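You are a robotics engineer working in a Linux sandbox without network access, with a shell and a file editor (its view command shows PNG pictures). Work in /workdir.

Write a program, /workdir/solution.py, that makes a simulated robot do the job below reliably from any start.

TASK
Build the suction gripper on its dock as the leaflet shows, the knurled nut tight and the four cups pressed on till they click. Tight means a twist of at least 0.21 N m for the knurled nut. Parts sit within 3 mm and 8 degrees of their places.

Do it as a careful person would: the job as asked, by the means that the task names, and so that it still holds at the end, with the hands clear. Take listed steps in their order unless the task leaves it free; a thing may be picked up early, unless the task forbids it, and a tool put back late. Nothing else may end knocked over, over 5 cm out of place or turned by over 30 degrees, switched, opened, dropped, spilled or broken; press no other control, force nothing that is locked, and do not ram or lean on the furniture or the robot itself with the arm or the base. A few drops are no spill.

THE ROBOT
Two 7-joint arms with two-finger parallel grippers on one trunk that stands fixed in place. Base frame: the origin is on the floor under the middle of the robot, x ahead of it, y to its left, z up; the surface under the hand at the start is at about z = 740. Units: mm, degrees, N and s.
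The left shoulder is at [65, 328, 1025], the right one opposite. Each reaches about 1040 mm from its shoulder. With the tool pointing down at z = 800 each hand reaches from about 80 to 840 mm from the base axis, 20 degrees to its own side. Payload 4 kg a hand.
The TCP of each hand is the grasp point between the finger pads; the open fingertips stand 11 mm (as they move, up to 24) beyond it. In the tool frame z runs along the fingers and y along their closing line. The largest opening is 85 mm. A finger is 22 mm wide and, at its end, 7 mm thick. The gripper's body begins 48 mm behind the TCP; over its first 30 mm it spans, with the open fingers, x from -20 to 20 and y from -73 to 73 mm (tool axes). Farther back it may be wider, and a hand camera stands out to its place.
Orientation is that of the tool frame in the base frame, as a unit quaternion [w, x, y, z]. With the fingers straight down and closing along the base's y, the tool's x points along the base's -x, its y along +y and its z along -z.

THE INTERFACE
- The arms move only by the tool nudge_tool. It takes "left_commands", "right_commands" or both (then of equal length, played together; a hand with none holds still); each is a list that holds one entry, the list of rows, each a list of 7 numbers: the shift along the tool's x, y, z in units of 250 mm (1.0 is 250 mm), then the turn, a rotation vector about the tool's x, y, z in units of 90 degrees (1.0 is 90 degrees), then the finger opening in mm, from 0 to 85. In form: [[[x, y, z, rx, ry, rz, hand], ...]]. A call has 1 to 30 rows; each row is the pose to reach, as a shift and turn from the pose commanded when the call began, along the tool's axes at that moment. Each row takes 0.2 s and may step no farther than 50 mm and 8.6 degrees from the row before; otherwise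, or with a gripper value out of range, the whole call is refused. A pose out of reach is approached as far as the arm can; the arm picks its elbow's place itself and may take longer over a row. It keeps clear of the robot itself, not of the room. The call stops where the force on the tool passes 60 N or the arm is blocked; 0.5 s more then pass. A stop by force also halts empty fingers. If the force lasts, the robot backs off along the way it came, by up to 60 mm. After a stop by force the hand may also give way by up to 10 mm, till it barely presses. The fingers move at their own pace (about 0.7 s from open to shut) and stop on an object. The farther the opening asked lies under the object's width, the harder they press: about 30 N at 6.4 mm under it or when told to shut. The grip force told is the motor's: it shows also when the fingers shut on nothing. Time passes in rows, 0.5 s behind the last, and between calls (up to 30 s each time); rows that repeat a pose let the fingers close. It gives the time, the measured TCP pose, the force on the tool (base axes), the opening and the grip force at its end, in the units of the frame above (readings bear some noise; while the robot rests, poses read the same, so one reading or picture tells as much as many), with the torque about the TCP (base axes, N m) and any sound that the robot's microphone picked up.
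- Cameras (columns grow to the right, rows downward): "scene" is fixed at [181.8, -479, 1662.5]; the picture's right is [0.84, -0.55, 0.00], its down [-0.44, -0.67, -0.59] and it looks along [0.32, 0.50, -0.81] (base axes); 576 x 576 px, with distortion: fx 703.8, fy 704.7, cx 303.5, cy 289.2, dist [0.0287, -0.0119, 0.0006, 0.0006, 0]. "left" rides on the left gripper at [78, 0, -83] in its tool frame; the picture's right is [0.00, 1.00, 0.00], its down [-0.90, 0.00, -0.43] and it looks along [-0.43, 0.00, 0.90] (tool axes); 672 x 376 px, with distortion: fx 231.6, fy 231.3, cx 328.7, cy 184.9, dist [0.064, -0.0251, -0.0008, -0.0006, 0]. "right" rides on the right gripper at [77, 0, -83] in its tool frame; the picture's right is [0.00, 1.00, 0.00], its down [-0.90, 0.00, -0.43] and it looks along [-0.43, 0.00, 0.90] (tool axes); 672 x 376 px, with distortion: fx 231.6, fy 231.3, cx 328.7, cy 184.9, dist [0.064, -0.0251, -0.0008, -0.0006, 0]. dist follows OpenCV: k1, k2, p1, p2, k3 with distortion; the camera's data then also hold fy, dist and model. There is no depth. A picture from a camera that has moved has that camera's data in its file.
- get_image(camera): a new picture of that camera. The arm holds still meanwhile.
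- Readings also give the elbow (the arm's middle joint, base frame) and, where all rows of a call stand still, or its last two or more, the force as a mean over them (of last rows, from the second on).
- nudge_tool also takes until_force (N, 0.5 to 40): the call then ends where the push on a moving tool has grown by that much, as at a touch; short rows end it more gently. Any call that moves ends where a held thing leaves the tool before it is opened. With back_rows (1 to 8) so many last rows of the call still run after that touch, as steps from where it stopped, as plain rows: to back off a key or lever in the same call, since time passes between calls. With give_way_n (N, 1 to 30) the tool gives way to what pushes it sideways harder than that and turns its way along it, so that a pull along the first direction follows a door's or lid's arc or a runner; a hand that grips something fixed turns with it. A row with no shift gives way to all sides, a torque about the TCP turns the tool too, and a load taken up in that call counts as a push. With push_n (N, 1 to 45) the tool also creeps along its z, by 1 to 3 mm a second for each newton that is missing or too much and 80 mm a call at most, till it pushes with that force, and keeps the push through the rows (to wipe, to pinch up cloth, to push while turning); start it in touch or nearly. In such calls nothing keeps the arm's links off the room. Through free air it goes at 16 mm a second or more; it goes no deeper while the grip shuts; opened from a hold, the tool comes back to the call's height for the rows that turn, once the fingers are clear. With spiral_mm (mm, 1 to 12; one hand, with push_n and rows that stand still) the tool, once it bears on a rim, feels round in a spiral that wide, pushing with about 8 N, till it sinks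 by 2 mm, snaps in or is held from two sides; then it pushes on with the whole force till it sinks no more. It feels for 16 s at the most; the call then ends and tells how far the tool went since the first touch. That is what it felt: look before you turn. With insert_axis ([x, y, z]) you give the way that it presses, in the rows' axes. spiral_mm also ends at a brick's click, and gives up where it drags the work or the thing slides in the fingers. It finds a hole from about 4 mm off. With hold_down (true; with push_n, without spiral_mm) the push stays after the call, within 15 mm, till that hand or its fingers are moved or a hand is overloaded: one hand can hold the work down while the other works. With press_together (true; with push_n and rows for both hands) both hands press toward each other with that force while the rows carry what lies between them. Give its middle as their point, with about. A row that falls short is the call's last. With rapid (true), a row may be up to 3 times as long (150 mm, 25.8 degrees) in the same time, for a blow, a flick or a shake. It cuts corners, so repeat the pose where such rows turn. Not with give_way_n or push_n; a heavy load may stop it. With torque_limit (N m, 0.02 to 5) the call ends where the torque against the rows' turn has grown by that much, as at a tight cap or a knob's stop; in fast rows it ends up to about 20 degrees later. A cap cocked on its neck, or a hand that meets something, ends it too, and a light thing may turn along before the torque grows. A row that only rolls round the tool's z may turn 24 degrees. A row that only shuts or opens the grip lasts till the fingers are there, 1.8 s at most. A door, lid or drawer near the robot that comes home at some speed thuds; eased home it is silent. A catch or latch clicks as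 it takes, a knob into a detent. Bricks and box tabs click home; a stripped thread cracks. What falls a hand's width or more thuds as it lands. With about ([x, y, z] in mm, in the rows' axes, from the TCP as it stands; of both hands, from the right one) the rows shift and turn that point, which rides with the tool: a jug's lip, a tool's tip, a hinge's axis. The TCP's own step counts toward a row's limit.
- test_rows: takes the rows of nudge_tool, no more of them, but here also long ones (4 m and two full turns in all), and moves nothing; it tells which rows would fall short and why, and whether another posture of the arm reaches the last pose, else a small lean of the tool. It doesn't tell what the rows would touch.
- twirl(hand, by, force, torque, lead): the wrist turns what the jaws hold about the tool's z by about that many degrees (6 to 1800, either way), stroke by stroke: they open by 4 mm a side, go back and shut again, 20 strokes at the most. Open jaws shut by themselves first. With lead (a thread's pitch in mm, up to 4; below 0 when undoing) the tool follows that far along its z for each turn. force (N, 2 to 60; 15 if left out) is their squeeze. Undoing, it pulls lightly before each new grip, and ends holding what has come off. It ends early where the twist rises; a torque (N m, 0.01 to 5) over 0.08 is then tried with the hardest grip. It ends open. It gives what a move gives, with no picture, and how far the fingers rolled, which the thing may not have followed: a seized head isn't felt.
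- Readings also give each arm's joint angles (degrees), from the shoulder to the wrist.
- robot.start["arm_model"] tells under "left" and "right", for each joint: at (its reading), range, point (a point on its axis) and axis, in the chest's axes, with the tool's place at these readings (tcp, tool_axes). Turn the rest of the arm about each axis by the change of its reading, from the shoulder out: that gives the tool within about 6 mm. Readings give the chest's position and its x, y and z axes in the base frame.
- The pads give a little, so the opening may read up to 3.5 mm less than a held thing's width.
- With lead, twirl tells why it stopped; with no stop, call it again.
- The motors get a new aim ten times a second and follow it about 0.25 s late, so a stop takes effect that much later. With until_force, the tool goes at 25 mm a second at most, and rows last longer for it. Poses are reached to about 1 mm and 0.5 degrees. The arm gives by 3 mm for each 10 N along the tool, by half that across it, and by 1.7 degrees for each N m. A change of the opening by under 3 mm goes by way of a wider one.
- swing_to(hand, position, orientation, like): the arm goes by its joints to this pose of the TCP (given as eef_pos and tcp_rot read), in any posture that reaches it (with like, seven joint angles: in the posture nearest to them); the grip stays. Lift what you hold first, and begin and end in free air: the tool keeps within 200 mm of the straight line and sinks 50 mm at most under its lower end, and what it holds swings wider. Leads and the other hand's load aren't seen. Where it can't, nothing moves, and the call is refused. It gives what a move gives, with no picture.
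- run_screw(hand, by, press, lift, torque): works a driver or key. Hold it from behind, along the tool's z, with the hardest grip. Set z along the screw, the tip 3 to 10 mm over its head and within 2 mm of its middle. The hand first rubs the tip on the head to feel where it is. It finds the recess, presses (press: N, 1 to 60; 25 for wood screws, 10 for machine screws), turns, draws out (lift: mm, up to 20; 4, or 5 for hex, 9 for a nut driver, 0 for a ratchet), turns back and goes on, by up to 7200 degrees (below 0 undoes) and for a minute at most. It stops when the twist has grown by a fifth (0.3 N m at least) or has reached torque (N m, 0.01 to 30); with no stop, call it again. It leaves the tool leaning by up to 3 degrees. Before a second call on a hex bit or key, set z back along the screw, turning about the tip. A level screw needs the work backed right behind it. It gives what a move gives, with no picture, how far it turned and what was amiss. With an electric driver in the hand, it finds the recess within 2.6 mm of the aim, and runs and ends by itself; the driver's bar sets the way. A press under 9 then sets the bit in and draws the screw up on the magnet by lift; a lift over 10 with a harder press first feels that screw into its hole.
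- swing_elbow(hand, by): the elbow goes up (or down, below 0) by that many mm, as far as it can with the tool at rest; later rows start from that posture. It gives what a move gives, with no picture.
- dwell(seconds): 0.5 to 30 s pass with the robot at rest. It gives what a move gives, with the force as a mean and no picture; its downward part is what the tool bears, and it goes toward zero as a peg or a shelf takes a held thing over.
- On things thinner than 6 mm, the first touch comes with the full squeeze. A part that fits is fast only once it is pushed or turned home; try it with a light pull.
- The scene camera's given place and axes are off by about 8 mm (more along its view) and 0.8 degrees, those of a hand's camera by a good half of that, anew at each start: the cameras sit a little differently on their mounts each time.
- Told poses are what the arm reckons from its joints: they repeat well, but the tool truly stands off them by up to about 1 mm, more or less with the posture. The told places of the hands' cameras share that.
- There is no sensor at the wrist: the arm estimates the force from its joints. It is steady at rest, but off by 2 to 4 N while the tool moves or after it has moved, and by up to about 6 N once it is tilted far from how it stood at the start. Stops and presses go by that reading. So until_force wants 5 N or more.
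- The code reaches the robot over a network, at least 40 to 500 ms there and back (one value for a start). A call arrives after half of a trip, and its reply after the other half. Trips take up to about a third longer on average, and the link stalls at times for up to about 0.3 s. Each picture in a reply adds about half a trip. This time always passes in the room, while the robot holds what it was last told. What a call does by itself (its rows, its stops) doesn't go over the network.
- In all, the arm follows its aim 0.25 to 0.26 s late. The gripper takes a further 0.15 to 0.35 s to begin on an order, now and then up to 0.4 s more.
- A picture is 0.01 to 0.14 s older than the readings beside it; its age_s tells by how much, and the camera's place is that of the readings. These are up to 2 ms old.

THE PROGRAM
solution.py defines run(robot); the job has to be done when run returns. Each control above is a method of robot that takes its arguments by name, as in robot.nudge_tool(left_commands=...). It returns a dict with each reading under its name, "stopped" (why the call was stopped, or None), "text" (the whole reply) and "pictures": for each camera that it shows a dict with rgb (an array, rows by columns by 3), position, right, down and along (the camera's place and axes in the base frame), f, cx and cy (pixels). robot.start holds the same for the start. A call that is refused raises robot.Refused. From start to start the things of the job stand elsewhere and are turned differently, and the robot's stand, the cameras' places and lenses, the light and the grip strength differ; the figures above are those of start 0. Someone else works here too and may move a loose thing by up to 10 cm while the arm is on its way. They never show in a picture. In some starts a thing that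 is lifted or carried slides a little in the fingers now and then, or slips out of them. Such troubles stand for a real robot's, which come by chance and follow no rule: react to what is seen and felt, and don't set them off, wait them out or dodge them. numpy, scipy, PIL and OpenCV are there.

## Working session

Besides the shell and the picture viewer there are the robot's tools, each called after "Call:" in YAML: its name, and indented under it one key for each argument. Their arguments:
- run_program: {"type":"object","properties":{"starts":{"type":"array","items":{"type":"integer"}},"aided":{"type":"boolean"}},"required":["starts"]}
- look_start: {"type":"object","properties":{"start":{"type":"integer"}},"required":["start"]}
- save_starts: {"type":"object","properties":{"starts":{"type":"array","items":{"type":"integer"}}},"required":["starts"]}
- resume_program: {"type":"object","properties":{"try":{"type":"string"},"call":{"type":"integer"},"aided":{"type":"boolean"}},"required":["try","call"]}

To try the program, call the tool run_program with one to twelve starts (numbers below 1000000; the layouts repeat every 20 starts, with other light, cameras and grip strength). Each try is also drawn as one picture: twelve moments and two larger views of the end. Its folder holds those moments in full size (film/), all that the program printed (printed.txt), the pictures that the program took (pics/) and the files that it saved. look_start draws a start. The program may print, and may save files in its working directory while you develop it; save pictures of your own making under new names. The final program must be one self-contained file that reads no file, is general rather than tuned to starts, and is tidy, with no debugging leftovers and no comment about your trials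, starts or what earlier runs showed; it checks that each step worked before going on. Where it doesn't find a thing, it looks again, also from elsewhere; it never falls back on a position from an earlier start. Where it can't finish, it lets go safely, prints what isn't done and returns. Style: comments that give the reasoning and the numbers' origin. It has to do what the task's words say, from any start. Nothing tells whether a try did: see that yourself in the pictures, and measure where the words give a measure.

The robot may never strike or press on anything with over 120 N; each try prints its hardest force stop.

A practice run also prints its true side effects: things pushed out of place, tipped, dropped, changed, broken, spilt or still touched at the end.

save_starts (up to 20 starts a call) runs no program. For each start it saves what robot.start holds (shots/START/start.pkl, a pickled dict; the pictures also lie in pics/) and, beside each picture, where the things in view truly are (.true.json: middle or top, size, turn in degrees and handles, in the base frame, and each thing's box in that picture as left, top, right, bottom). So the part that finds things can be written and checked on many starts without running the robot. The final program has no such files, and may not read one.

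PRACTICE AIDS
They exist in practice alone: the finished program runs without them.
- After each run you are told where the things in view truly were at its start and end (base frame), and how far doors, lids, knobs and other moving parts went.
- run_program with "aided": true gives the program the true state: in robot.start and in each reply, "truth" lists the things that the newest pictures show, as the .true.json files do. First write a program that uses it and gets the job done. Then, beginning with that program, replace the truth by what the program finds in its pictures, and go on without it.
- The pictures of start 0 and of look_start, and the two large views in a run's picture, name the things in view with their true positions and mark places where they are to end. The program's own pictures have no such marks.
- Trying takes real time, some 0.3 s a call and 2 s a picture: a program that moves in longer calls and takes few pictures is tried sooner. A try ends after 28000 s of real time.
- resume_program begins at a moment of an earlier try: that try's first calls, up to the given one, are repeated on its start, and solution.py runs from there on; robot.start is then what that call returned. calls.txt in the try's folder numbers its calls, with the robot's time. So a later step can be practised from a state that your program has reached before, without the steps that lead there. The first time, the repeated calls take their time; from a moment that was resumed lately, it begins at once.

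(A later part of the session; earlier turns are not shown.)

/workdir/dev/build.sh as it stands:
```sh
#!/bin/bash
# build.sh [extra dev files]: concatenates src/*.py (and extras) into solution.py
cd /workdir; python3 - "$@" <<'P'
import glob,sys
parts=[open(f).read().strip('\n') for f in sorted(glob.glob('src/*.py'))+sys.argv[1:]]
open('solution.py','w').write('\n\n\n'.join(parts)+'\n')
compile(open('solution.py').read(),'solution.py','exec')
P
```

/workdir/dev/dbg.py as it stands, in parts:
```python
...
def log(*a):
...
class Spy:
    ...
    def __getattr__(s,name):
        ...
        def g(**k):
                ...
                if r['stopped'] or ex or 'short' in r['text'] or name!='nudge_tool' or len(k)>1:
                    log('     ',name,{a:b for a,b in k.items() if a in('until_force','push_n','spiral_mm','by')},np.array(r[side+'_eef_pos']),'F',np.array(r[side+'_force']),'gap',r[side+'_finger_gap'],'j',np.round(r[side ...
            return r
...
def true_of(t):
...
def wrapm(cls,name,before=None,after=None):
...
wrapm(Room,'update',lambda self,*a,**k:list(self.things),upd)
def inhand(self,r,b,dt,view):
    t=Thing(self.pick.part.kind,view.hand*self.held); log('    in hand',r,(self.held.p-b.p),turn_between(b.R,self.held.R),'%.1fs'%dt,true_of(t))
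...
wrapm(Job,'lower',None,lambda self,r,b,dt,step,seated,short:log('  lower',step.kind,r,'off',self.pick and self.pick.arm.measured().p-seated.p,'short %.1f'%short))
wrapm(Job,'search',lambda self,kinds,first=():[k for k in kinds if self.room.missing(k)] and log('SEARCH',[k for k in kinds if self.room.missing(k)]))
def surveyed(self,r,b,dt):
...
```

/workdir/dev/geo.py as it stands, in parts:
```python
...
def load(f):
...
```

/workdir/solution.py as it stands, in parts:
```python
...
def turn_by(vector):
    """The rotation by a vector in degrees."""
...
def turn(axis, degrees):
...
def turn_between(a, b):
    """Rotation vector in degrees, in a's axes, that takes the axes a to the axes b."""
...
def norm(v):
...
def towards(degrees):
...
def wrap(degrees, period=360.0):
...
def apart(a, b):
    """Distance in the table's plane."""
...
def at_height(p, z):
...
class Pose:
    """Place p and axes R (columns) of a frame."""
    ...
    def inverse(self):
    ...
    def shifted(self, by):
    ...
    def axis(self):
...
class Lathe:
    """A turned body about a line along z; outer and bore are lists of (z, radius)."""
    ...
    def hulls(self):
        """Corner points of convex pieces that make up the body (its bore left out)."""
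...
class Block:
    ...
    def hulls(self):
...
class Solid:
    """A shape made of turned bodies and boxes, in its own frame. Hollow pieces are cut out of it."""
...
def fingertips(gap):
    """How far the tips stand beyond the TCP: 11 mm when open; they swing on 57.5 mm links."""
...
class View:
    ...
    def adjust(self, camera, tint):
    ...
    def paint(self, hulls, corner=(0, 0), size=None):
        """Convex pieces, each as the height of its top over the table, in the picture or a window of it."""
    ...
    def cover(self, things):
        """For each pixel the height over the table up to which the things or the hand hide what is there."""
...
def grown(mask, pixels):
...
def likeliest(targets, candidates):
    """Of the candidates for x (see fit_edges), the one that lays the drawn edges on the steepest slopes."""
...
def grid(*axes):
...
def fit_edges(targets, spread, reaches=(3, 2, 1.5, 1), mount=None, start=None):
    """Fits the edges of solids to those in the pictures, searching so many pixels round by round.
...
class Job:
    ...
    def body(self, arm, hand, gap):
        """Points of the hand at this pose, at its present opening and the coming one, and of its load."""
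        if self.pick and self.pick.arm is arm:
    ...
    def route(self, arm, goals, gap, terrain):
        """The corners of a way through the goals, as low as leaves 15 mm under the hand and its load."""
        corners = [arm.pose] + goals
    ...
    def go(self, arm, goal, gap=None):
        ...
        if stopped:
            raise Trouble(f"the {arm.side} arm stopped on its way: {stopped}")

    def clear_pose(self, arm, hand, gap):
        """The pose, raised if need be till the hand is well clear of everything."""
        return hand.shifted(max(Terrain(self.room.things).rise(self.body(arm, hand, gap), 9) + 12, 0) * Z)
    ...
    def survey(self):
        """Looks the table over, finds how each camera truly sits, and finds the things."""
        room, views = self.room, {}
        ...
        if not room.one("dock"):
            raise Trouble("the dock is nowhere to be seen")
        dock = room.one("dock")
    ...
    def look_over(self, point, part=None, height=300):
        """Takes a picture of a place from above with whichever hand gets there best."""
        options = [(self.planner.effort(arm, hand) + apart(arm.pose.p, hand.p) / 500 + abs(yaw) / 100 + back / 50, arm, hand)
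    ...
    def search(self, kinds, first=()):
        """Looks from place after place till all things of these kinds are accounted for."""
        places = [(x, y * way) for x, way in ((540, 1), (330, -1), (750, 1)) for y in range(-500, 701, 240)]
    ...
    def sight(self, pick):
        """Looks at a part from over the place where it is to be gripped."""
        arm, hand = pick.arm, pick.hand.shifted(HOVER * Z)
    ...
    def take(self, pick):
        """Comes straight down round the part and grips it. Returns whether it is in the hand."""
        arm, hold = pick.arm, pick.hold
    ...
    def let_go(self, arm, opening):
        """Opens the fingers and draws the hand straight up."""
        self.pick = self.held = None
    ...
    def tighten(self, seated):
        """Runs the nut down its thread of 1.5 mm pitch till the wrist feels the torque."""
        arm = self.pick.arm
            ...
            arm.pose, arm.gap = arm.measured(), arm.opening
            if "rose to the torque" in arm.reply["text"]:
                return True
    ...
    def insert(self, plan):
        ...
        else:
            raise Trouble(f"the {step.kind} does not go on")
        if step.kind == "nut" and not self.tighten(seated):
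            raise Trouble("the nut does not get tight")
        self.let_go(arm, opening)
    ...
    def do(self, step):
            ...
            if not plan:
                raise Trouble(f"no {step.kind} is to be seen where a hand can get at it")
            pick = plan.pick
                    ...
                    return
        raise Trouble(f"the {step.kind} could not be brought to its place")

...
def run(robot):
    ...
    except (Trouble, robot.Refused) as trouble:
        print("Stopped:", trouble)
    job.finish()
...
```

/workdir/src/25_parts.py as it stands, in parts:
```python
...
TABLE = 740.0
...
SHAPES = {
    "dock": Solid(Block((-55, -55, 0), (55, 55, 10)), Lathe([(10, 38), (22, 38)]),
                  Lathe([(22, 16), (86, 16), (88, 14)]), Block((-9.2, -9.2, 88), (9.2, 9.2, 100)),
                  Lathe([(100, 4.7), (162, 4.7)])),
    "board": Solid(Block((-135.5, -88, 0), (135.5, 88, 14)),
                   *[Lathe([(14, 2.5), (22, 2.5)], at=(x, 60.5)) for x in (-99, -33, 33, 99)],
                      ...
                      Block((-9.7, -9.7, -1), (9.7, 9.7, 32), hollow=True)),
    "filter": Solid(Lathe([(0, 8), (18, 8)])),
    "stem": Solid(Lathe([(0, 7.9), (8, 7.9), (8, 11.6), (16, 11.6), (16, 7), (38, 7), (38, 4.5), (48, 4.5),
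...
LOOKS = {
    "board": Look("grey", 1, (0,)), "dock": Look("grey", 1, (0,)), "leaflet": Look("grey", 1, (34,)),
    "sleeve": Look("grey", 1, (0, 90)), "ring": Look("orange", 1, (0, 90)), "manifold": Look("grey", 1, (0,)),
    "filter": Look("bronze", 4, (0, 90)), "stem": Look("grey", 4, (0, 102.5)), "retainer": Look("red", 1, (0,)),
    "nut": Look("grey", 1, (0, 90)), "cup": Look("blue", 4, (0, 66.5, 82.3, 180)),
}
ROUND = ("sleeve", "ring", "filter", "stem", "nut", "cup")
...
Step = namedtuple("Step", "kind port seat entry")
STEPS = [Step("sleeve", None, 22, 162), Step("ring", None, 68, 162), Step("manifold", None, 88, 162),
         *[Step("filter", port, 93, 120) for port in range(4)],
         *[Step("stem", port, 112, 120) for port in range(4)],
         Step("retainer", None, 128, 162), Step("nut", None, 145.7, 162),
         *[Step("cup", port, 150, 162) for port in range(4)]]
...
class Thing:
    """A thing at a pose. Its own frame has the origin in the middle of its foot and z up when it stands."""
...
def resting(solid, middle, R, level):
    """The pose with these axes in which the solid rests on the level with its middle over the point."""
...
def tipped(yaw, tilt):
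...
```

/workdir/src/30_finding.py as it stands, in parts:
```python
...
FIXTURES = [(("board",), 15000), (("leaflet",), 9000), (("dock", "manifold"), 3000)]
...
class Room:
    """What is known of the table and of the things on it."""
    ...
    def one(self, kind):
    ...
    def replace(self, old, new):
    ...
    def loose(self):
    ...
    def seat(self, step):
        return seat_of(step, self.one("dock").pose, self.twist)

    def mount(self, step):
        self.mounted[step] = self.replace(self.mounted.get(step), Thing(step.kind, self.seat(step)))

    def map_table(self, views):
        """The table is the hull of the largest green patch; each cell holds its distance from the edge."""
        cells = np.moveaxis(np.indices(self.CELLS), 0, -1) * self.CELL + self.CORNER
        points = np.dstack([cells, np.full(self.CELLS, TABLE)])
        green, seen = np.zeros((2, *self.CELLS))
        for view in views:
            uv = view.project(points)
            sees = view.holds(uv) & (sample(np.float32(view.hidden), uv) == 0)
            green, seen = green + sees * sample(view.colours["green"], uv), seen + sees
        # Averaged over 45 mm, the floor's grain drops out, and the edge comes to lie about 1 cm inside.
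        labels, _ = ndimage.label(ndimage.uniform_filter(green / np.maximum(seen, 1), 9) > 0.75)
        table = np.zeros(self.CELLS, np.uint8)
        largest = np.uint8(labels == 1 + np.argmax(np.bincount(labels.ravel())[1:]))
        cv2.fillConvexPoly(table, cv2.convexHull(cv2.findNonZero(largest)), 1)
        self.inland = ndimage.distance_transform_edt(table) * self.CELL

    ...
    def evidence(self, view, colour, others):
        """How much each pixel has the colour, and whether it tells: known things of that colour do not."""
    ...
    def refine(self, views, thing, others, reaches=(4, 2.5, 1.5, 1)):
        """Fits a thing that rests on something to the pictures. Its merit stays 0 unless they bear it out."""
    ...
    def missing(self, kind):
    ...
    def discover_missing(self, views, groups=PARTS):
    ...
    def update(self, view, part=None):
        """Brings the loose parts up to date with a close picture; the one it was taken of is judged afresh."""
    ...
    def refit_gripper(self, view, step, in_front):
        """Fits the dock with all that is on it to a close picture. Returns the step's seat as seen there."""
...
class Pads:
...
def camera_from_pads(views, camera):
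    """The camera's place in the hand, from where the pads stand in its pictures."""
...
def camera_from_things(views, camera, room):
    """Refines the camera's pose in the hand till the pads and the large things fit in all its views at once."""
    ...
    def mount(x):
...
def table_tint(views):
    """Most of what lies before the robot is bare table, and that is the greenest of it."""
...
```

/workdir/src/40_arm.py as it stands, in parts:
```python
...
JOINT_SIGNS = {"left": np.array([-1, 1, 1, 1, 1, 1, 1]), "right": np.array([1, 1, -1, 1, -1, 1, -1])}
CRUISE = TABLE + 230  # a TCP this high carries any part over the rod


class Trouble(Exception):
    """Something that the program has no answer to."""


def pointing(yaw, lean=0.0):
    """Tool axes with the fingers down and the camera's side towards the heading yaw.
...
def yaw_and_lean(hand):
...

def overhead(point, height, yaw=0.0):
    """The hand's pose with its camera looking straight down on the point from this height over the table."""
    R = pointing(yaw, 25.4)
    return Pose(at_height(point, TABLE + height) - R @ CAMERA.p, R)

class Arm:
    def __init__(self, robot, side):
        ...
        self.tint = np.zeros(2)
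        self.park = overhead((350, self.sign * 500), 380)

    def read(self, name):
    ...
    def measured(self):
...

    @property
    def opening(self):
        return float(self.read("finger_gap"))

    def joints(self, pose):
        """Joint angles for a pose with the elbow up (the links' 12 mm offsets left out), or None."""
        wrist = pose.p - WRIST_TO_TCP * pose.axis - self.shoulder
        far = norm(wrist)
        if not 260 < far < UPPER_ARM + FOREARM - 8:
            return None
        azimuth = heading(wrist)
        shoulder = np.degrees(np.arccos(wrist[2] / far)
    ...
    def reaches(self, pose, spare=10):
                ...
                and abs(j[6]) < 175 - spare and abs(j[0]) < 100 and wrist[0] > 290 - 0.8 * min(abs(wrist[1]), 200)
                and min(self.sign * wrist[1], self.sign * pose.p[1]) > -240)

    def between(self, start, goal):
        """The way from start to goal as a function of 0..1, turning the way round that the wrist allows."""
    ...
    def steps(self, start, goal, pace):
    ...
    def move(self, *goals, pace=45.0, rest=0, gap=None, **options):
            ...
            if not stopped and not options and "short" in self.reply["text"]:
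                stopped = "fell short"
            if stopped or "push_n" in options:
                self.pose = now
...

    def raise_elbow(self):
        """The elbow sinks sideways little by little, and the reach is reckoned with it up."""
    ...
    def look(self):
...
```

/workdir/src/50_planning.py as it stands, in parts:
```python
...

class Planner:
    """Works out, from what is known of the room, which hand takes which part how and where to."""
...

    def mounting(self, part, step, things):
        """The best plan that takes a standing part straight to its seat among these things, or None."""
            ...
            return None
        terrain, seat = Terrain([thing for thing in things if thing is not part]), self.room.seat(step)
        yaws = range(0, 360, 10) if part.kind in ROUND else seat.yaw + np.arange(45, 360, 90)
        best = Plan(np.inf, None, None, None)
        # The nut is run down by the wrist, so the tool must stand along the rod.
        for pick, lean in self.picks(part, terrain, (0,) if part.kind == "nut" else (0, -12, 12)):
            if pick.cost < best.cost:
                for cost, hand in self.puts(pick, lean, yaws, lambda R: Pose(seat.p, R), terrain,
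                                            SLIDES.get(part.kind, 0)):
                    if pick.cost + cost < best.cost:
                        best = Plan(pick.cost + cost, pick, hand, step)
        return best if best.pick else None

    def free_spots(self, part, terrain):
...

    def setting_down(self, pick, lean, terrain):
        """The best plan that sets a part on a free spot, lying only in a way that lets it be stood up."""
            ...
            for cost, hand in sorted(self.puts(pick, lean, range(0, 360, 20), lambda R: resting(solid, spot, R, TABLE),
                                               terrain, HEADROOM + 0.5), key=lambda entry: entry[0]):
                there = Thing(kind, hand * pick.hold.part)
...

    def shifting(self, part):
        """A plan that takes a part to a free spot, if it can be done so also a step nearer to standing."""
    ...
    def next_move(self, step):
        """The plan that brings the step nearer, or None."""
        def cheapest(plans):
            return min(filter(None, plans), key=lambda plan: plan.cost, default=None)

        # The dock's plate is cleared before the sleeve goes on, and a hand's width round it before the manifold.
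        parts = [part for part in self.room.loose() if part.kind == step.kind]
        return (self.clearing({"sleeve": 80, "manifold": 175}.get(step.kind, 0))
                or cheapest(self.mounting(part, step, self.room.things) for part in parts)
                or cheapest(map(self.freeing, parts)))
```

View /workdir/tmp/m.png

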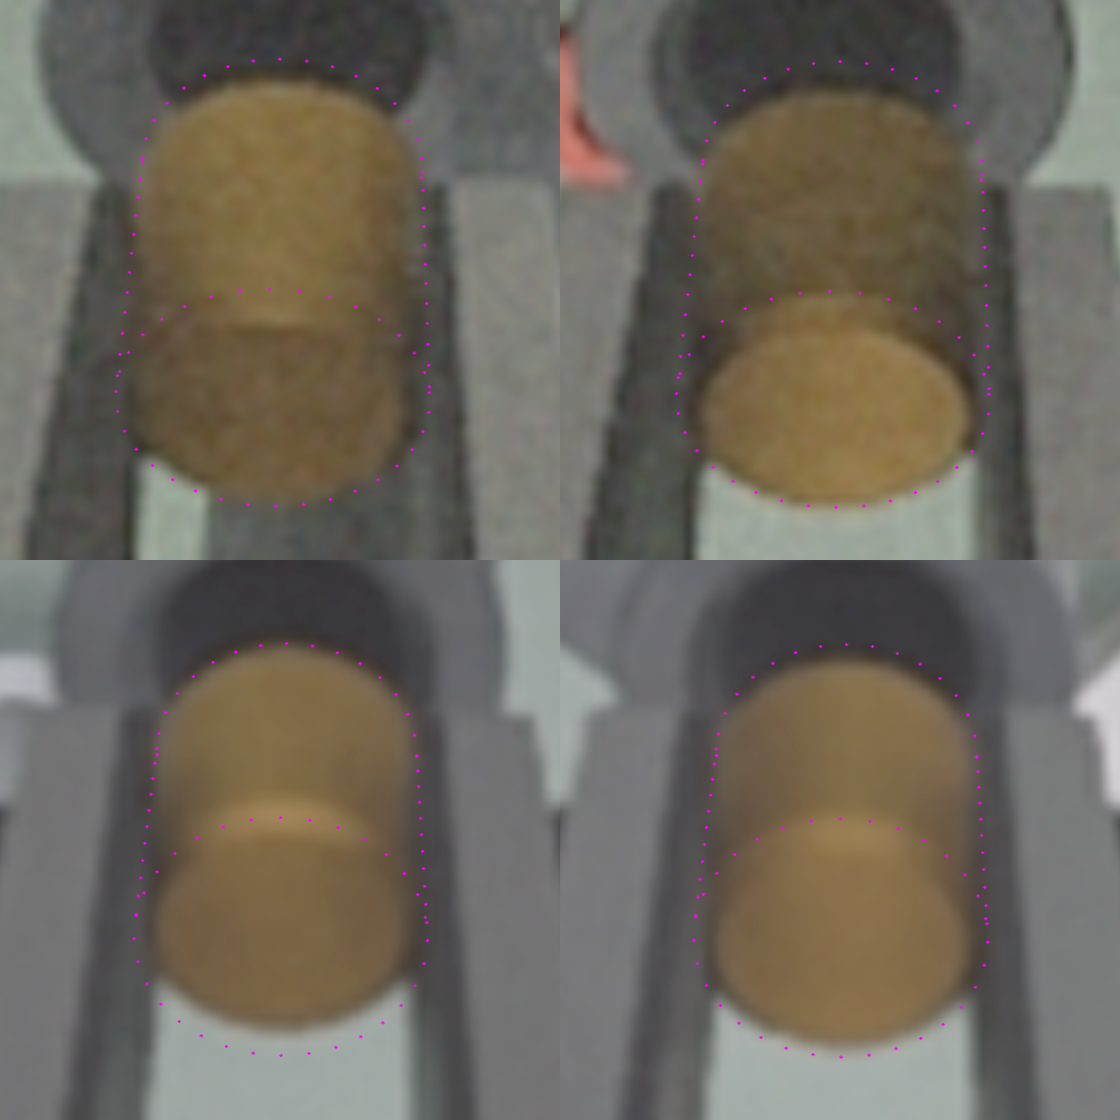

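```bash
cd /workdir && python3 - <<'E'
import re
def sub(f,a,b,n=1):
    s=open(f).read(); assert s.count(a)>=1,(f,a); open(f,'w').write(s.replace(a,b) if n==0 else s.replace(a,b,n))
sub('src/25_parts.py','"filter": Solid(Lathe([(0, 8), (18, 8)])),','"filter": Solid(Lathe([(0, 7), (1, 7.95), (17, 7.95), (18, 7)])),')
sub('src/25_parts.py','Step("filter", port, 93, 120)','Step("filter", port, 92, 120)')
f='src/40_arm.py'
sub(f,'''class Trouble(Exception):
    """Something that the program has no answer to."""
''','''class Hitch(Exception):
    """Something went otherwise than planned, and the step has to be tried afresh."""


class Trouble(Exception):
    """Something that the program has no answer to."""
''')
sub(f,'''CRUISE = TABLE + 230  # a TCP this high carries any part over the rod
''','''CRUISE = TABLE + 230  # a TCP this high carries any part over the rod
FELL_SHORT = "the pose is out of reach"
''')
sub(f,'''def overhead(point, height, yaw=0.0):
    """The hand's pose with its camera looking straight down on the point from this height over the table."""
    R = pointing(yaw, 25.4)
''','''def overhead(point, height, yaw=0.0, lean=25.4):
    """The hand's pose with its camera over the point, this high over the table; at 25.4 it looks straight down."""
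    R = pointing(yaw, lean)
''')
sub(f,'''        self.park = overhead((350, self.sign * 500), 380)
''','''        self.park = overhead((490, self.sign * 540), 380, lean=0)
        self.barred, self.heard = [], set()  # poses that proved out of reach; sounds of late
''')
sub(f,'''                and min(self.sign * wrist[1], self.sign * pose.p[1]) > -240)
''','''                and min(self.sign * wrist[1], self.sign * pose.p[1]) > -240
                and not any(apart(pose.p, bar.p) < 30 and norm(turn_between(pose.R, bar.R)) < 25 for bar in self.barred))
''')
sub(f,'''                stopped = "fell short"
''','''                stopped = FELL_SHORT
            self.heard.add(self.reply.get("heard"))
''')
sub(f,'''    def raise_elbow(self):''','''    @property
    def twisted(self):
        """Near the shoulder's axis the arm can slip into a posture from which it soon runs into a joint's end."""
        joints, upright = self.read("joint angles"), self.joints(self.pose)
        return abs(joints[2]) > 100 or (joints[1] < -10 and upright is not None and upright[1] > 5)

    def untwist(self):
        self.move(Pose(at_height(self.pose.p, max(self.pose.p[2], self.park.p[2])), self.pose.R))
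        self.swing(self.park)

    def raise_elbow(self):''')
f='src/50_planning.py'
sub(f,'''        terrain, seat = Terrain([thing for thing in things if thing is not part]), self.room.seat(step)
        yaws = range(0, 360, 10) if part.kind in ROUND else seat.yaw + np.arange(45, 360, 90)
        best = Plan(np.inf, None, None, None)
        # The nut is run down by the wrist, so the tool must stand along the rod.
        for pick, lean in self.picks(part, terrain, (0,) if part.kind == "nut" else (0, -12, 12)):
            if pick.cost < best.cost:
                for cost, hand in self.puts(pick, lean, yaws, lambda R: Pose(seat.p, R), terrain,
                                            SLIDES.get(part.kind, 0)):
                    if pick.cost + cost < best.cost:
                        best = Plan(pick.cost + cost, pick, hand, step)
        return best if best.pick else None
''','''        terrain, best = Terrain([thing for thing in things if thing is not part]), None
        # The nut is run down by the wrist, so the tool must stand along the rod.
        for pick, lean in self.picks(part, terrain, (0,) if part.kind == "nut" else (0, -12, 12)):
            if not best or pick.cost < best.cost:
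                best = cheapest([best, self.seating(pick, lean, step, terrain)])
        return best
''')
sub(f,'''    def mounting(self, part, step, things):''','''    def seating(self, pick, lean, step, terrain):
        """The best plan that brings a part, upright at this lean of the hand, to its seat."""
        seat = self.room.seat(step)
        yaws = range(0, 360, 10) if step.kind in ROUND else seat.yaw + np.arange(45, 360, 90)
        return cheapest(Plan(pick.cost + cost, pick, hand, step) for cost, hand in self.puts(
            pick, lean, yaws, lambda R: Pose(seat.p, R), terrain, SLIDES.get(step.kind, 0)))

    def mounting(self, part, step, things):''')
sub(f,'''        def cheapest(plans):
            return min(filter(None, plans), key=lambda plan: plan.cost, default=None)

''','')
sub(f,'''class Planner:''','''def cheapest(plans):
    return min(filter(None, plans), key=lambda plan: plan.cost, default=None)


def upright_lean(held):
    """The hand's lean at which a part that is held so stands upright."""
    return float(np.degrees(np.arctan2(held.axis[0], -held.axis[2])))


class Planner:''')
sub(f,'''    def shifting(self, part):''','''    def putting_away(self, pick):
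        """A plan that sets the part in hand down, standing if that can be done, else as it can rest."""
        terrain, lean = Terrain(self.room.things), upright_lean(pick.hold.part)
        leans = [wrap(lean - way * tilt) for tilt in LOOKS[pick.part.kind].tilts for way in (1, -1)]
        return next(filter(None, (self.setting_down(pick, lean, terrain) for lean in leans if abs(lean) <= 60)), None)

    def shifting(self, part):''')
sub(f,'''                                               terrain, HEADROOM + 0.5), key''','''                                               terrain, most_rise), key''')
sub(f,'def setting_down(self, pick, lean, terrain):','def setting_down(self, pick, lean, terrain, most_rise=HEADROOM + 0.5):')
sub(f,'(self.setting_down(pick, lean, terrain) for lean in leans if abs(lean) <= 60)','(self.setting_down(pick, lean, terrain, rise) for rise in (HEADROOM + 0.5, 20)\n                                  for lean in leans if abs(lean) <= 60)')
f='src/30_finding.py'
sub(f,'''        return seat


def best_of''','''        return seat

    def shows_home(self, view, step):
        """Whether a close picture shows the step's part on its seat."""
        seat, others = self.seat(step), self.others(self.mounted.get(step))
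        if step.kind == "filter":
            # A filter that is home lies 10 mm deep: there is bronze in the port's mouth and none round it.
            mouth = view.paint([seat(hull) for hull in Lathe([(27.9, 10.6), (28, 10.6)]).hulls()]) > 0
            near = view.paint([seat(hull) for hull in Lathe([(28, 18), (44, 18)]).hulls()]) > 0
            bronze, tells = self.evidence(view, "bronze", self.loose())
            self.note = bronze[mouth].mean(), bronze[near & tells & ~grown(mouth, 1)].sum() / mouth.sum()
            return self.note[0] > 0.08 and self.note[1] < 0.1
        targets = [(view, SHAPES[step.kind], seat.shifted, view.cover(others))]
        start = likeliest(targets, grid([-1, 0, 1], [-1, 0, 1], np.arange(-2, 44, 2)))
        off, support = fit_edges(targets, [0.7, 0.7, 1], start=start)
        self.note = off, support
        return support > 0.2 and off[2] < 4


def best_of''')
E
cat > src/60_job.py <<'E'
# ---------------------------------------------------------------- the job

# Each arm's camera over its half of the table: x, y and the hand's lean. Near the robot the hand stays
# upright, which keeps the wrist away from the shoulder's axis.
SURVEY = [(490, 540, 0), (680, 400, 25.4), (680, 130, 25.4), (490, 140, 0)]
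HOVER = 70.0  # over a grasp, where the camera has the part and its neighbours in sight
TOUCH = 8.0  # N; the force reading wanders by up to 4 N on the move
NUT_TORQUE = 0.35  # N m; 0.21 is asked for, and the wrist's reading is rough


class Job:
    def __init__(self, robot):
        self.robot, self.room = robot, Room()
        self.arms = [Arm(robot, side) for side in ("left", "right")]
        self.planner = Planner(self.room, self.arms)
        self.pick, self.held = None, None  # the part in hand: how it was taken, and its pose in the hand

    # ------------------------------------------------------------ getting about

    def body(self, arm, hand, gap):
        """Points of the hand at this pose, at its present opening and the coming one, and of its load."""
        if self.pick and self.pick.arm is arm:
            hold = self.pick.hold
            return np.vstack([hand_points(hand, hold.opening, hold.width), (hand * self.held)(self.pick.part.solid.skin)])
        return hand_points(hand, max(gap, arm.opening), min(gap, arm.opening))

    def route(self, arm, goals, gap, terrain):
        """The corners of a way through the goals, as low as leaves 15 mm under the hand and its load."""
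        corners = [arm.pose] + goals
        poses = [pose for a, b in zip(corners, corners[1:]) for pose in [a] + arm.steps(a, b, 15)]
        needs = [pose.p[2] + terrain.rise(self.body(arm, pose, gap), 9) + 12 for pose in poses]
        height = max([need for need, pose in zip(needs, poses) if need > pose.p[2]], default=0)
        corners = [arm.pose] + [Pose(at_height(pose.p, max(pose.p[2], height)), pose.R) for pose in corners] + goals[-1:]
        return [b for a, b in zip(corners, corners[1:]) if norm(b.p - a.p) + norm(turn_between(a.R, b.R)) > 0.01]

    def way(self, arm, goal, gap):
        """Where the straight route leaves the arm's reach, the hand comes upright before the shoulder and turns."""
        if apart(arm.pose.p, goal.p) < 6 and norm(turn_between(arm.pose.R, goal.R)) < 4:
            return [goal]
        terrain = Terrain(self.room.things)
        upright = [Pose((470, arm.sign * 250, CRUISE), pointing(yaw_and_lean(pose)[0])) for pose in (arm.pose, goal)]
        for goals in ([goal], [upright[0], goal], [upright[1], goal], upright + [goal]):
            corners = self.route(arm, goals, gap, terrain)
            if all(arm.reaches(pose, 2) for a, b in zip([arm.pose] + corners, corners) for pose in arm.steps(a, b, 30)):
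                break
        return corners

    def go(self, arm, goal, gap=None):
        """Takes the hand to the goal over all that is in the way, with the other hand parked."""
        for other in self.arms:
            if other is not arm and goal is not arm.park and apart(other.pose.p, other.park.p) > 20:
                self.go(other, other.park)
        gap = arm.gap if gap is None else gap
        stopped = arm.move(*self.way(arm, goal, gap), rest=2, gap=gap)
        if stopped == FELL_SHORT or arm.twisted:
            arm.untwist()
            stopped = arm.move(*self.way(arm, goal, gap), rest=2, gap=gap)
        if stopped == FELL_SHORT:
            arm.barred.append(goal)
        if stopped:
            raise Hitch(f"the {arm.side} arm stopped on its way: {stopped}")
        if goal.p[2] > TABLE + 80:
            arm.raise_elbow()

    def clear_pose(self, arm, hand, gap):
        """The pose, raised if need be till the hand is well clear of everything."""
        return hand.shifted(max(Terrain(self.room.things).rise(self.body(arm, hand, gap), 9) + 12, 0) * Z)

    # ------------------------------------------------------------ taking stock

    def survey(self):
        """Looks the table over, finds how each camera truly sits, and finds the things."""
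        room, views = self.room, {}
        for arm in self.arms:
            arm.swing(arm.park)
        for arm in self.arms:
            views[arm] = []
            for x, y, lean in SURVEY:
                arm.move(overhead((x, arm.sign * y), 380, lean=lean), rest=2)
                views[arm].append(arm.look())
            arm.swing(arm.park)
            arm.tint, arm.camera = table_tint(views[arm]), camera_from_pads(views[arm], arm.camera)
            for view in views[arm]:
                view.adjust(arm.camera, arm.tint)
        everything = sum(views.values(), [])
        room.map_table(everything)
        room.discover_missing(everything, FIXTURES)
        for arm in self.arms:
            arm.camera = camera_from_things(views[arm], arm.camera, room)
            for view in views[arm]:
                view.adjust(arm.camera, arm.tint)
        for thing in room.things:
            room.replace(thing, best_of([room.refine(everything, thing, room.others(thing))]) or thing)
        room.discover_missing(everything)
        for part in room.loose():
            if part.merit < 0.9 and part in room.things:
                self.look_over(part.middle, part)
        self.search(("dock", *ZONES))
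        if not room.one("dock"):
            raise Trouble("the dock is nowhere to be seen")
        dock = room.one("dock")
        room.replace(dock, Thing("dock", Pose(dock.pose.p, turn(Z, wrap(dock.yaw, 90)))))

    def look_over(self, point, part=None, height=300):
        """Takes a picture of a place from above with whichever hand gets there best."""
        options = [(self.planner.effort(arm, hand) + apart(arm.pose.p, hand.p) / 500 + abs(yaw) / 100 + back / 50
                    + max(10 - arm.joints(hand)[1], 0) / 8, arm, hand)
                   for arm in self.arms for yaw in (0, -30, 30, -60, 60)
                   for lean, back in ((25.4, 30), (25.4, 90), (25.4, 150), (0, 60))
                   for hand in [overhead(at_height(point, 0) + (back if lean == 0 else -back) * towards(yaw), height, yaw, lean)]
                   if arm.reaches(hand)]
        cost, arm, hand = min(options, key=lambda option: option[0], default=(np.inf, None, None))
        if cost < np.inf:
            self.go(arm, self.clear_pose(arm, hand, 85), 85)
            view = arm.look()
            self.room.discover_missing([view], FIXTURES[2:])
            self.room.update(view, part)

    def search(self, kinds, first=()):
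        """Looks from place after place till all things of these kinds are accounted for."""
        places = [(x, y * way) for x, way in ((540, 1), (330, -1), (750, 1)) for y in range(-500, 701, 240)]
        for point in [*first, *places]:
            if not any(self.room.missing(kind) for kind in kinds):
                break
            self.look_over(point)

    # ------------------------------------------------------------ taking a part and putting it down

    def sight(self, pick):
        """Looks at a part from over the place where it is to be gripped."""
        arm, hand = pick.arm, pick.hand.shifted(HOVER * Z)
        wide = Terrain(self.room.things).rise(hand_points(hand, 85, pick.hold.opening), 9) < -10
        self.go(arm, hand, 85 if wide else pick.hold.opening)
        self.room.update(arm.look(), pick.part)
        if self.room.missing(pick.part.kind):
            self.look_over(pick.part.middle)

    def take(self, pick):
        """Comes straight down round the part and grips it."""
        arm, hold = pick.arm, pick.hold
        self.go(arm, pick.hand.shifted(HOVER * Z), hold.opening)
        if abs(arm.opening - hold.opening) > 2:
            arm.grip(hold.opening)
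        stopped = arm.move(pick.hand, pace=5, rest=1, until_force=TOUCH + 2)
        if not stopped and abs(arm.grip(0) - hold.width) < 3.5:
            view = arm.look()
            # The pads bring the part to the middle between them; otherwise it is where it stood.
            self.pick, self.held = pick, hold.part.shifted((view.hand.inverse() * pick.hand).p * [1, 0, 1])
            if self.see_in_hand(view, lifted=False) < 4:
                self.room.replace(pick.part, None)
                return
        self.let_go(arm, hold.opening)
        raise Hitch(f"the {pick.part.kind} is not in the fingers as planned")

    def let_go(self, arm, opening):
        """Opens the fingers and draws the hand straight up."""
        self.pick = self.held = None
        if arm.gap != opening:
            arm.grip(opening)
        arm.move(arm.pose.shifted(HOVER * Z), pace=25, rest=2)

    def check_held(self):
        """If the part is no longer between the fingers, it is looked for."""
        pick = self.pick
        if pick.arm.opening < pick.hold.width - 8:
            self.pick = self.held = None
            self.search((pick.part.kind,), [pick.arm.pose.p, pick.part.middle])
            raise Hitch(f"the {pick.part.kind} slipped out of the fingers")

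    def carry(self, goal):
        """Takes the part in hand to the goal and returns a picture of it there."""
        self.go(self.pick.arm, goal)
        self.check_held()
        return self.pick.arm.look()

    def see_in_hand(self, view, lifted=True):
        """Finds how the part sits in the fingers. Returns how far that is from the plan, in mm at its ends."""
        hold, solid, before = self.pick.hold, self.pick.part.solid, self.held
        down = -view.hand.R[2]
        across = np.cross(Y, down)

        def held(x):
            return (Pose(hold.contact + x[0] * across + x[1] * Y + x[2] * down, turn_by((0, x[3], x[4])))
                    * before.shifted(-hold.contact))

        targets = [(view, solid, lambda x: view.hand * held(x), view.cover([]))]
        spread = np.array([0.7, 0.4, 0.6, 1.5, 1e-3 if self.pick.part.kind in ROUND else 1])
        x, support = fit_edges(targets, spread)
        # One picture can't tell across from down, so only what can have happened is tried: on the table the
        # part may stand off to a side, in the air it may sink and tip.
        starts = (grid([0], [0], np.arange(-6, 14), np.arange(-24, 25, 4), [0]) if lifted
                  else grid(np.arange(-15, 15.1, 0.75), [0], [0], [0], [0]))
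        slid, better = fit_edges(targets, spread * 1.5, (3, 2, 2, 1.5, 1), start=likeliest(targets, starts))
        self.note = x, support, slid, better
        self.held = held(slid if better > 1.25 * support + 0.03 else x)
        ends = np.array([0 * Z, solid.height * Z])
        return float(np.linalg.norm(self.held(ends) - hold.part(ends), axis=1).max())

    def accept_hold(self):
        """Plans on with the part as it sits in the fingers now."""
        self.pick = self.pick._replace(hold=self.pick.hold._replace(part=self.held))

    def set_down(self, plan=None):
        """Puts the part in hand on the table, where the plan has it or else on the nearest free spot."""
        arm, kind, solid = self.pick.arm, self.pick.part.kind, self.pick.part.solid
        for _ in range(3):
            if not plan:
                self.accept_hold()
                plan = self.planner.putting_away(self.pick)
            if not plan:
                raise Trouble(f"there is no place to set the {kind} down")
            put, plan = plan.put, None
            if self.see_in_hand(self.carry(put.shifted(35 * Z))) < 3:
                break
        rise = max(TABLE + 0.3 - Thing(kind, put * self.held).foot,
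                   Terrain(self.room.things).rise(hand_points(put, self.pick.hold.opening, self.pick.hold.width), 2) - 1)
        arm.move(put.shifted(rise * Z), pace=4, rest=1, until_force=TOUCH)
        there = Thing(kind, arm.measured() * self.held)
        tilt = min(LOOKS[kind].tilts, key=lambda tilt: abs(tilt - there.pose.tilt))
        there = self.room.replace(None, Thing(kind, resting(solid, there.middle, tipped(there.yaw, tilt), TABLE)))
        self.let_go(arm, self.pick.hold.opening)
        self.room.update(arm.look(), there)
        self.search((kind,), [there.middle])

    # ------------------------------------------------------------ putting a part on the dock

    def aim(self, plan):
        """Brings the part over its seat and sees both in one picture.

        Returns the plan, made anew if the part has slid, and the hand's pose that has the part on its seat.
        """
        step = plan.step
        for _ in range(4):
            view = self.carry(plan.put.shifted((TABLE + step.entry + 12 - (plan.put * self.held).p[2]) * Z))
            if self.see_in_hand(view) < 3:
                seat = self.room.refit_gripper(view, step, [Thing(step.kind, view.hand * self.held)])
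                seat, R = seat or self.room.seat(step), view.hand.R
                if step.kind not in ROUND:
                    R = turn(Z, wrap(seat.yaw - (view.hand * self.held).yaw, 90)) @ R
                return plan, Pose(seat.p - R @ self.held.p, R)
            self.accept_hold()
            lean = upright_lean(self.held)
            plan = (step.kind != "nut" or abs(lean) < 3) and self.planner.seating(
                self.pick._replace(hand=view.hand), lean, step, Terrain(self.room.things))
            if not plan:
                break
        raise Hitch(f"the {step.kind} has slid in the fingers")

    def lower(self, plan, seated, feel):
        """Lowers the part as far as it is to be held, feeling round for its hole if asked to.

        Returns how far it has stayed above that.
        """
        arm, step = self.pick.arm, plan.step
        short = max((plan.put * self.pick.hold.part).p[2] - TABLE - step.seat, SLIDES["nut"] * (step.kind == "nut"))
        beyond = 0 if step.kind in SLIDES else 3 if step.kind == "cup" else 1.5
        arm.heard.clear()
        arm.move(seated.shifted((step.entry - step.seat + 4) * Z), pace=5, rest=1)
        for force in (TOUCH, TOUCH + 6):
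            arm.move(seated.shifted((short - beyond) * Z), pace=2.5, until_force=force)
            high = arm.measured().p[2] - seated.p[2] - short
            if "snap" in arm.heard if step.kind == "cup" else high < 2.5:
                return high
        if feel and high > 2.5:
            arm.move(rest=2, push_n=12, spiral_mm=4, insert_axis=(-arm.pose.R[2]).tolist())
        return arm.measured().p[2] - seated.p[2] - short

    def tighten(self):
        """Runs the nut down its thread of 1.5 mm pitch till the wrist feels the torque."""
        arm = self.pick.arm
        for _ in range(6):
            arm.reply = self.robot.twirl(hand=arm.side, by=1080, force=15, torque=NUT_TORQUE, lead=1.5)
            arm.pose, arm.gap = arm.measured(), arm.opening
            if "rose to the torque" in arm.reply["text"]:
                return True
        return False

    def press_cup(self, arm, step):
        """Presses on the cup's top with the fingertips nearly shut. Returns whether it is down."""
        top, R = self.room.seat(step)(SHAPES["cup"].height * Z), arm.pose.R
        down = Pose(top - fingertips(8) * R[:, 2], R)
        self.go(arm, down.shifted(25 * Z), 8)
        arm.move(down.shifted(-6 * Z), pace=2.5, until_force=20)
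        pressed = "snap" in arm.heard or arm.measured().p[2] < down.p[2] + 2
        self.let_go(arm, 50)
        return pressed

    def insert(self, plan):
        """Puts the part in hand on the dock, lets go, and makes sure that it is home."""
        arm, step, opening = self.pick.arm, plan.step, self.pick.hold.opening
        for attempt in range(3):
            plan, seated = self.aim(plan)
            high = self.lower(plan, seated, feel=attempt > 0)
            if high < {"nut": 4, "cup": 8}.get(step.kind, 2.5):
                break
        else:
            raise Hitch(f"the {step.kind} does not go on")
        if step.kind == "nut" and not self.tighten():
            raise Trouble("the nut does not get tight")
        self.let_go(arm, opening)
        if step.kind == "cup" and "snap" not in arm.heard and not self.press_cup(arm, step):
            raise Trouble("a cup does not click")
        self.room.shows_home(arm.look(), step)
        self.room.mount(step)

    # ------------------------------------------------------------ step by step

    def next_plan(self, step):
        """The next move towards the step, planned from a close look at the part that is to be taken."""
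        sighted = None
        for _ in range(12):
            if not any(part.kind == step.kind for part in self.room.loose()):
                self.search((step.kind,))
            plan = self.planner.next_move(step)
            if not plan:
                raise Trouble(f"no {step.kind} is to be seen where a hand can get at it")
            pick = plan.pick
            if (sighted and sighted.arm is pick.arm and apart(sighted.part.middle, pick.part.middle) < 12
                    and apart(pick.arm.pose.p, pick.hand.p) < 30):
                return plan
            self.sight(pick)
            sighted = pick
        raise Hitch(f"the pictures of the {pick.part.kind} do not agree")

    def do(self, step):
        for _ in range(25):
            try:
                if self.pick:
                    self.set_down()
                plan = self.next_plan(step)
                self.take(plan.pick)
                if plan.step:
                    return self.insert(plan)
                self.set_down(plan)
            except Hitch as hitch:
                print(f"Trying again: {hitch}.")
        raise Trouble(f"the {step.kind} could not be brought to its place")

    def finish(self):
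        if self.pick:
            self.set_down()
        for arm in self.arms:
            self.go(arm, arm.park, 85)


def run(robot):
    job = Job(robot)
    try:
        job.survey()
        for step in STEPS:
            job.do(step)
    except (Hitch, Trouble, robot.Refused) as trouble:
        print("Stopped:", trouble)
    job.finish()
E
python3 - <<'E'
f='/workdir/dev/dbg.py'; s=open(f).read()
a=s.index('def inhand('); b=s.index("wrapm(Job,'search'")
s=s[:a]+'''def inhand(self,r,b,dt,view,lifted=True):
    t=Thing(self.pick.part.kind,view.hand*self.held); x,s1,y,s2=self.note; log('    in hand %.1f'%r,x.round(1),'%.2f'%s1,y.round(1),'%.2f'%s2,true_of(t))
wrapm(Job,'see_in_hand',None,inhand)
wrapm(Room,'refit_gripper',lambda self,v,step,f:self.seat(step),lambda self,r,b,dt,v,step,f:log('    seat',r and (r.p,r.p-b.p,'yaw %.2f twist %.2f'%(r.yaw,self.twist))))
wrapm(Room,'shows_home',None,lambda self,r,b,dt,v,step:log('    HOME' if r else '    NOT HOME',step.kind,self.note,true_of(Thing(step.kind,self.seat(step)))))
wrapm(Job,'lower',None,lambda self,r,b,dt,plan,seated,feel:log('  lower',plan.step.kind,'high %.1f'%r,'off',self.pick and self.pick.arm.measured().p-seated.p))
wrapm(Arm,'untwist',lambda self:log('UNTWIST',self.read('joint angles')))
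_print=print
def print(*a,**k):
    if 'file' not in k: log('PRINT',*a)
    _print(*a,**k)
'''+s[b:]
s=s.replace("(r['stopped'] or '')[:150]","(r['stopped'] or '').replace('the force on the tool changed by as much as was asked','FELT').split(';')[0][:150]")
open(f,'w').write(s)
E
dev/build.sh dev/dbg.py; python3 -m pyflakes solution.py 2>/dev/null | head; sed -n 1,40p dev/dry.py
```

```text
exec(open('/workdir/dev/tools.py').read())
cal=pickle.load(open('/workdir/tmp/cal.pkl','rb'))
class Fake: pass
def setup(s):
    vs=survey_views(s)
    for v in vs: c=cal[s,v.side]; v.adjust(Pose(c[0],c[1]),c[2])
    R=Room(); R.map_table(vs); R.things=[Thing(k,Pose(p,r)) for k,p,r in pickle.load(open('/workdir/tmp/all%d.pkl'%s,'rb'))]
    if R.one('leaflet'): R.fence_off_leaflet()
    d=R.one('dock'); R.replace(d,Thing('dock',Pose(d.pose.p,turn(Z,wrap(d.yaw,90)))))
    for t in truth(s):   # true places and postures where known
        k=AB[t['name']]; c=np.array(t['centre']); o=min((u for u in R.things if u.kind==k),key=lambda u:apart(u.middle,c))
        if apart(o.middle,c)>15: o=min((u for u in R.things if u.kind==k),key=lambda u:R.from_edge(u.middle))
        tilt=min(LOOKS[k].tilts,key=lambda a:abs(a-t['tilt'])); lev=t['foot_top_z'][0] if tilt in(0,180) else 740
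        R.replace(o,Thing(k,resting(SHAPES[k],c,tipped(o.yaw,tilt),lev)))
    rb=Fake(); rb.start=pickle.load(open('/workdir/shots/%d/start.pkl'%s,'rb')); arms=[Arm(rb,x) for x in('left','right')]
    for a in arms: a.pose=a.park
    return R,arms
def show(plan):
    k=plan.pick; y,l=yaw_and_lean(k.hand); y2,l2=yaw_and_lean(plan.put); e=Thing(k.part.kind,plan.put*k.hold.part)
    return '%s %s %s t%.0f c%.1f/%.1f y%.0f l%.0f w%.0f tip%.1f -> %s y%.0f l%.0f'%(k.arm.side[0],k.part.kind,k.part.middle[:2].round(),k.part.pose.tilt,k.cost,plan.cost,wrap(y),l,k.hold.width,k.hold.part.local(fingertips(k.hold.width)*Z)[2],'+%.1f'%(e.foot-740-plan.step.seat) if plan.step else '%s t%.0f +%.1f'%(e.middle[:2].round(),e.pose.tilt,e.foot-740),wrap(y2),l2)
if __name__=='__main__':
  for s in map(int,sys.argv[2:]):
    R,arms=setup(s); P=Planner(R,arms); print('start',s); t00=time.time()
    for step in STEPS:
        for n in range(14):
            t0=time.time(); plan=P.next_move(step)
            if not plan: print('  NO PLAN',step,[(t.middle.round(),t.pose.tilt) for t in R.loose() if t.kind==step.kind]); break
            if sys.argv[1]=='v' or not plan.step or plan.pick.cost>3.3: print('  ',show(plan),'%.1fs'%(time.time()-t0),flush=True)
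            for a in arms: a.pose=a.park
            plan.pick.arm.pose=plan.put.shifted(80*Z); R.replace(plan.pick.part,None)
            if plan.step: R.mount(step); break
            e=Thing(plan.pick.part.kind,plan.put*plan.pick.hold.part); R.things.append(Thing(e.kind,resting(e.solid,e.middle,tipped(heading(e.pose.axis) if e.lies else e.yaw,e.pose.tilt),740)))
    print('   t=%.0f'%(time.time()-t00))
```

```bash
cd /workdir && python3 - <<'E'
def sub(f,a,b,n=1):
    s=open(f).read(); assert s.count(a)>=1,(f,a); open(f,'w').write(s.replace(a,b,n))
f='src/60_job.py'
sub(f,'''        pick = self.pick
        if pick.arm.opening < pick.hold.width - 8:''','''        pick = self.pick
        if (pick.arm.grip(0) if pick.arm.reply["stopped"] else pick.arm.opening) < pick.hold.width - 8:''')
sub(f,'''        self.go(self.pick.arm, goal)
        self.check_held()
''','''        try:
            self.go(self.pick.arm, goal)
        finally:
            self.check_held()
''')
E
dev/build.sh dev/dbg.py; cat > dev/lg.sh <<'E'
#!/bin/bash
# lg.sh run: the log without the routine lines
grep -v -E 'swing_elbow|   look |nudge_tool \{.until_force.: [0-9.]+\} .*\]   $' /workdir/runs/$1/log.txt | cut -c1-${2:-210} | sed 's/array//g; s/   */ /g'
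E
chmod +x dev/lg.sh
```

```text
(no output)
```

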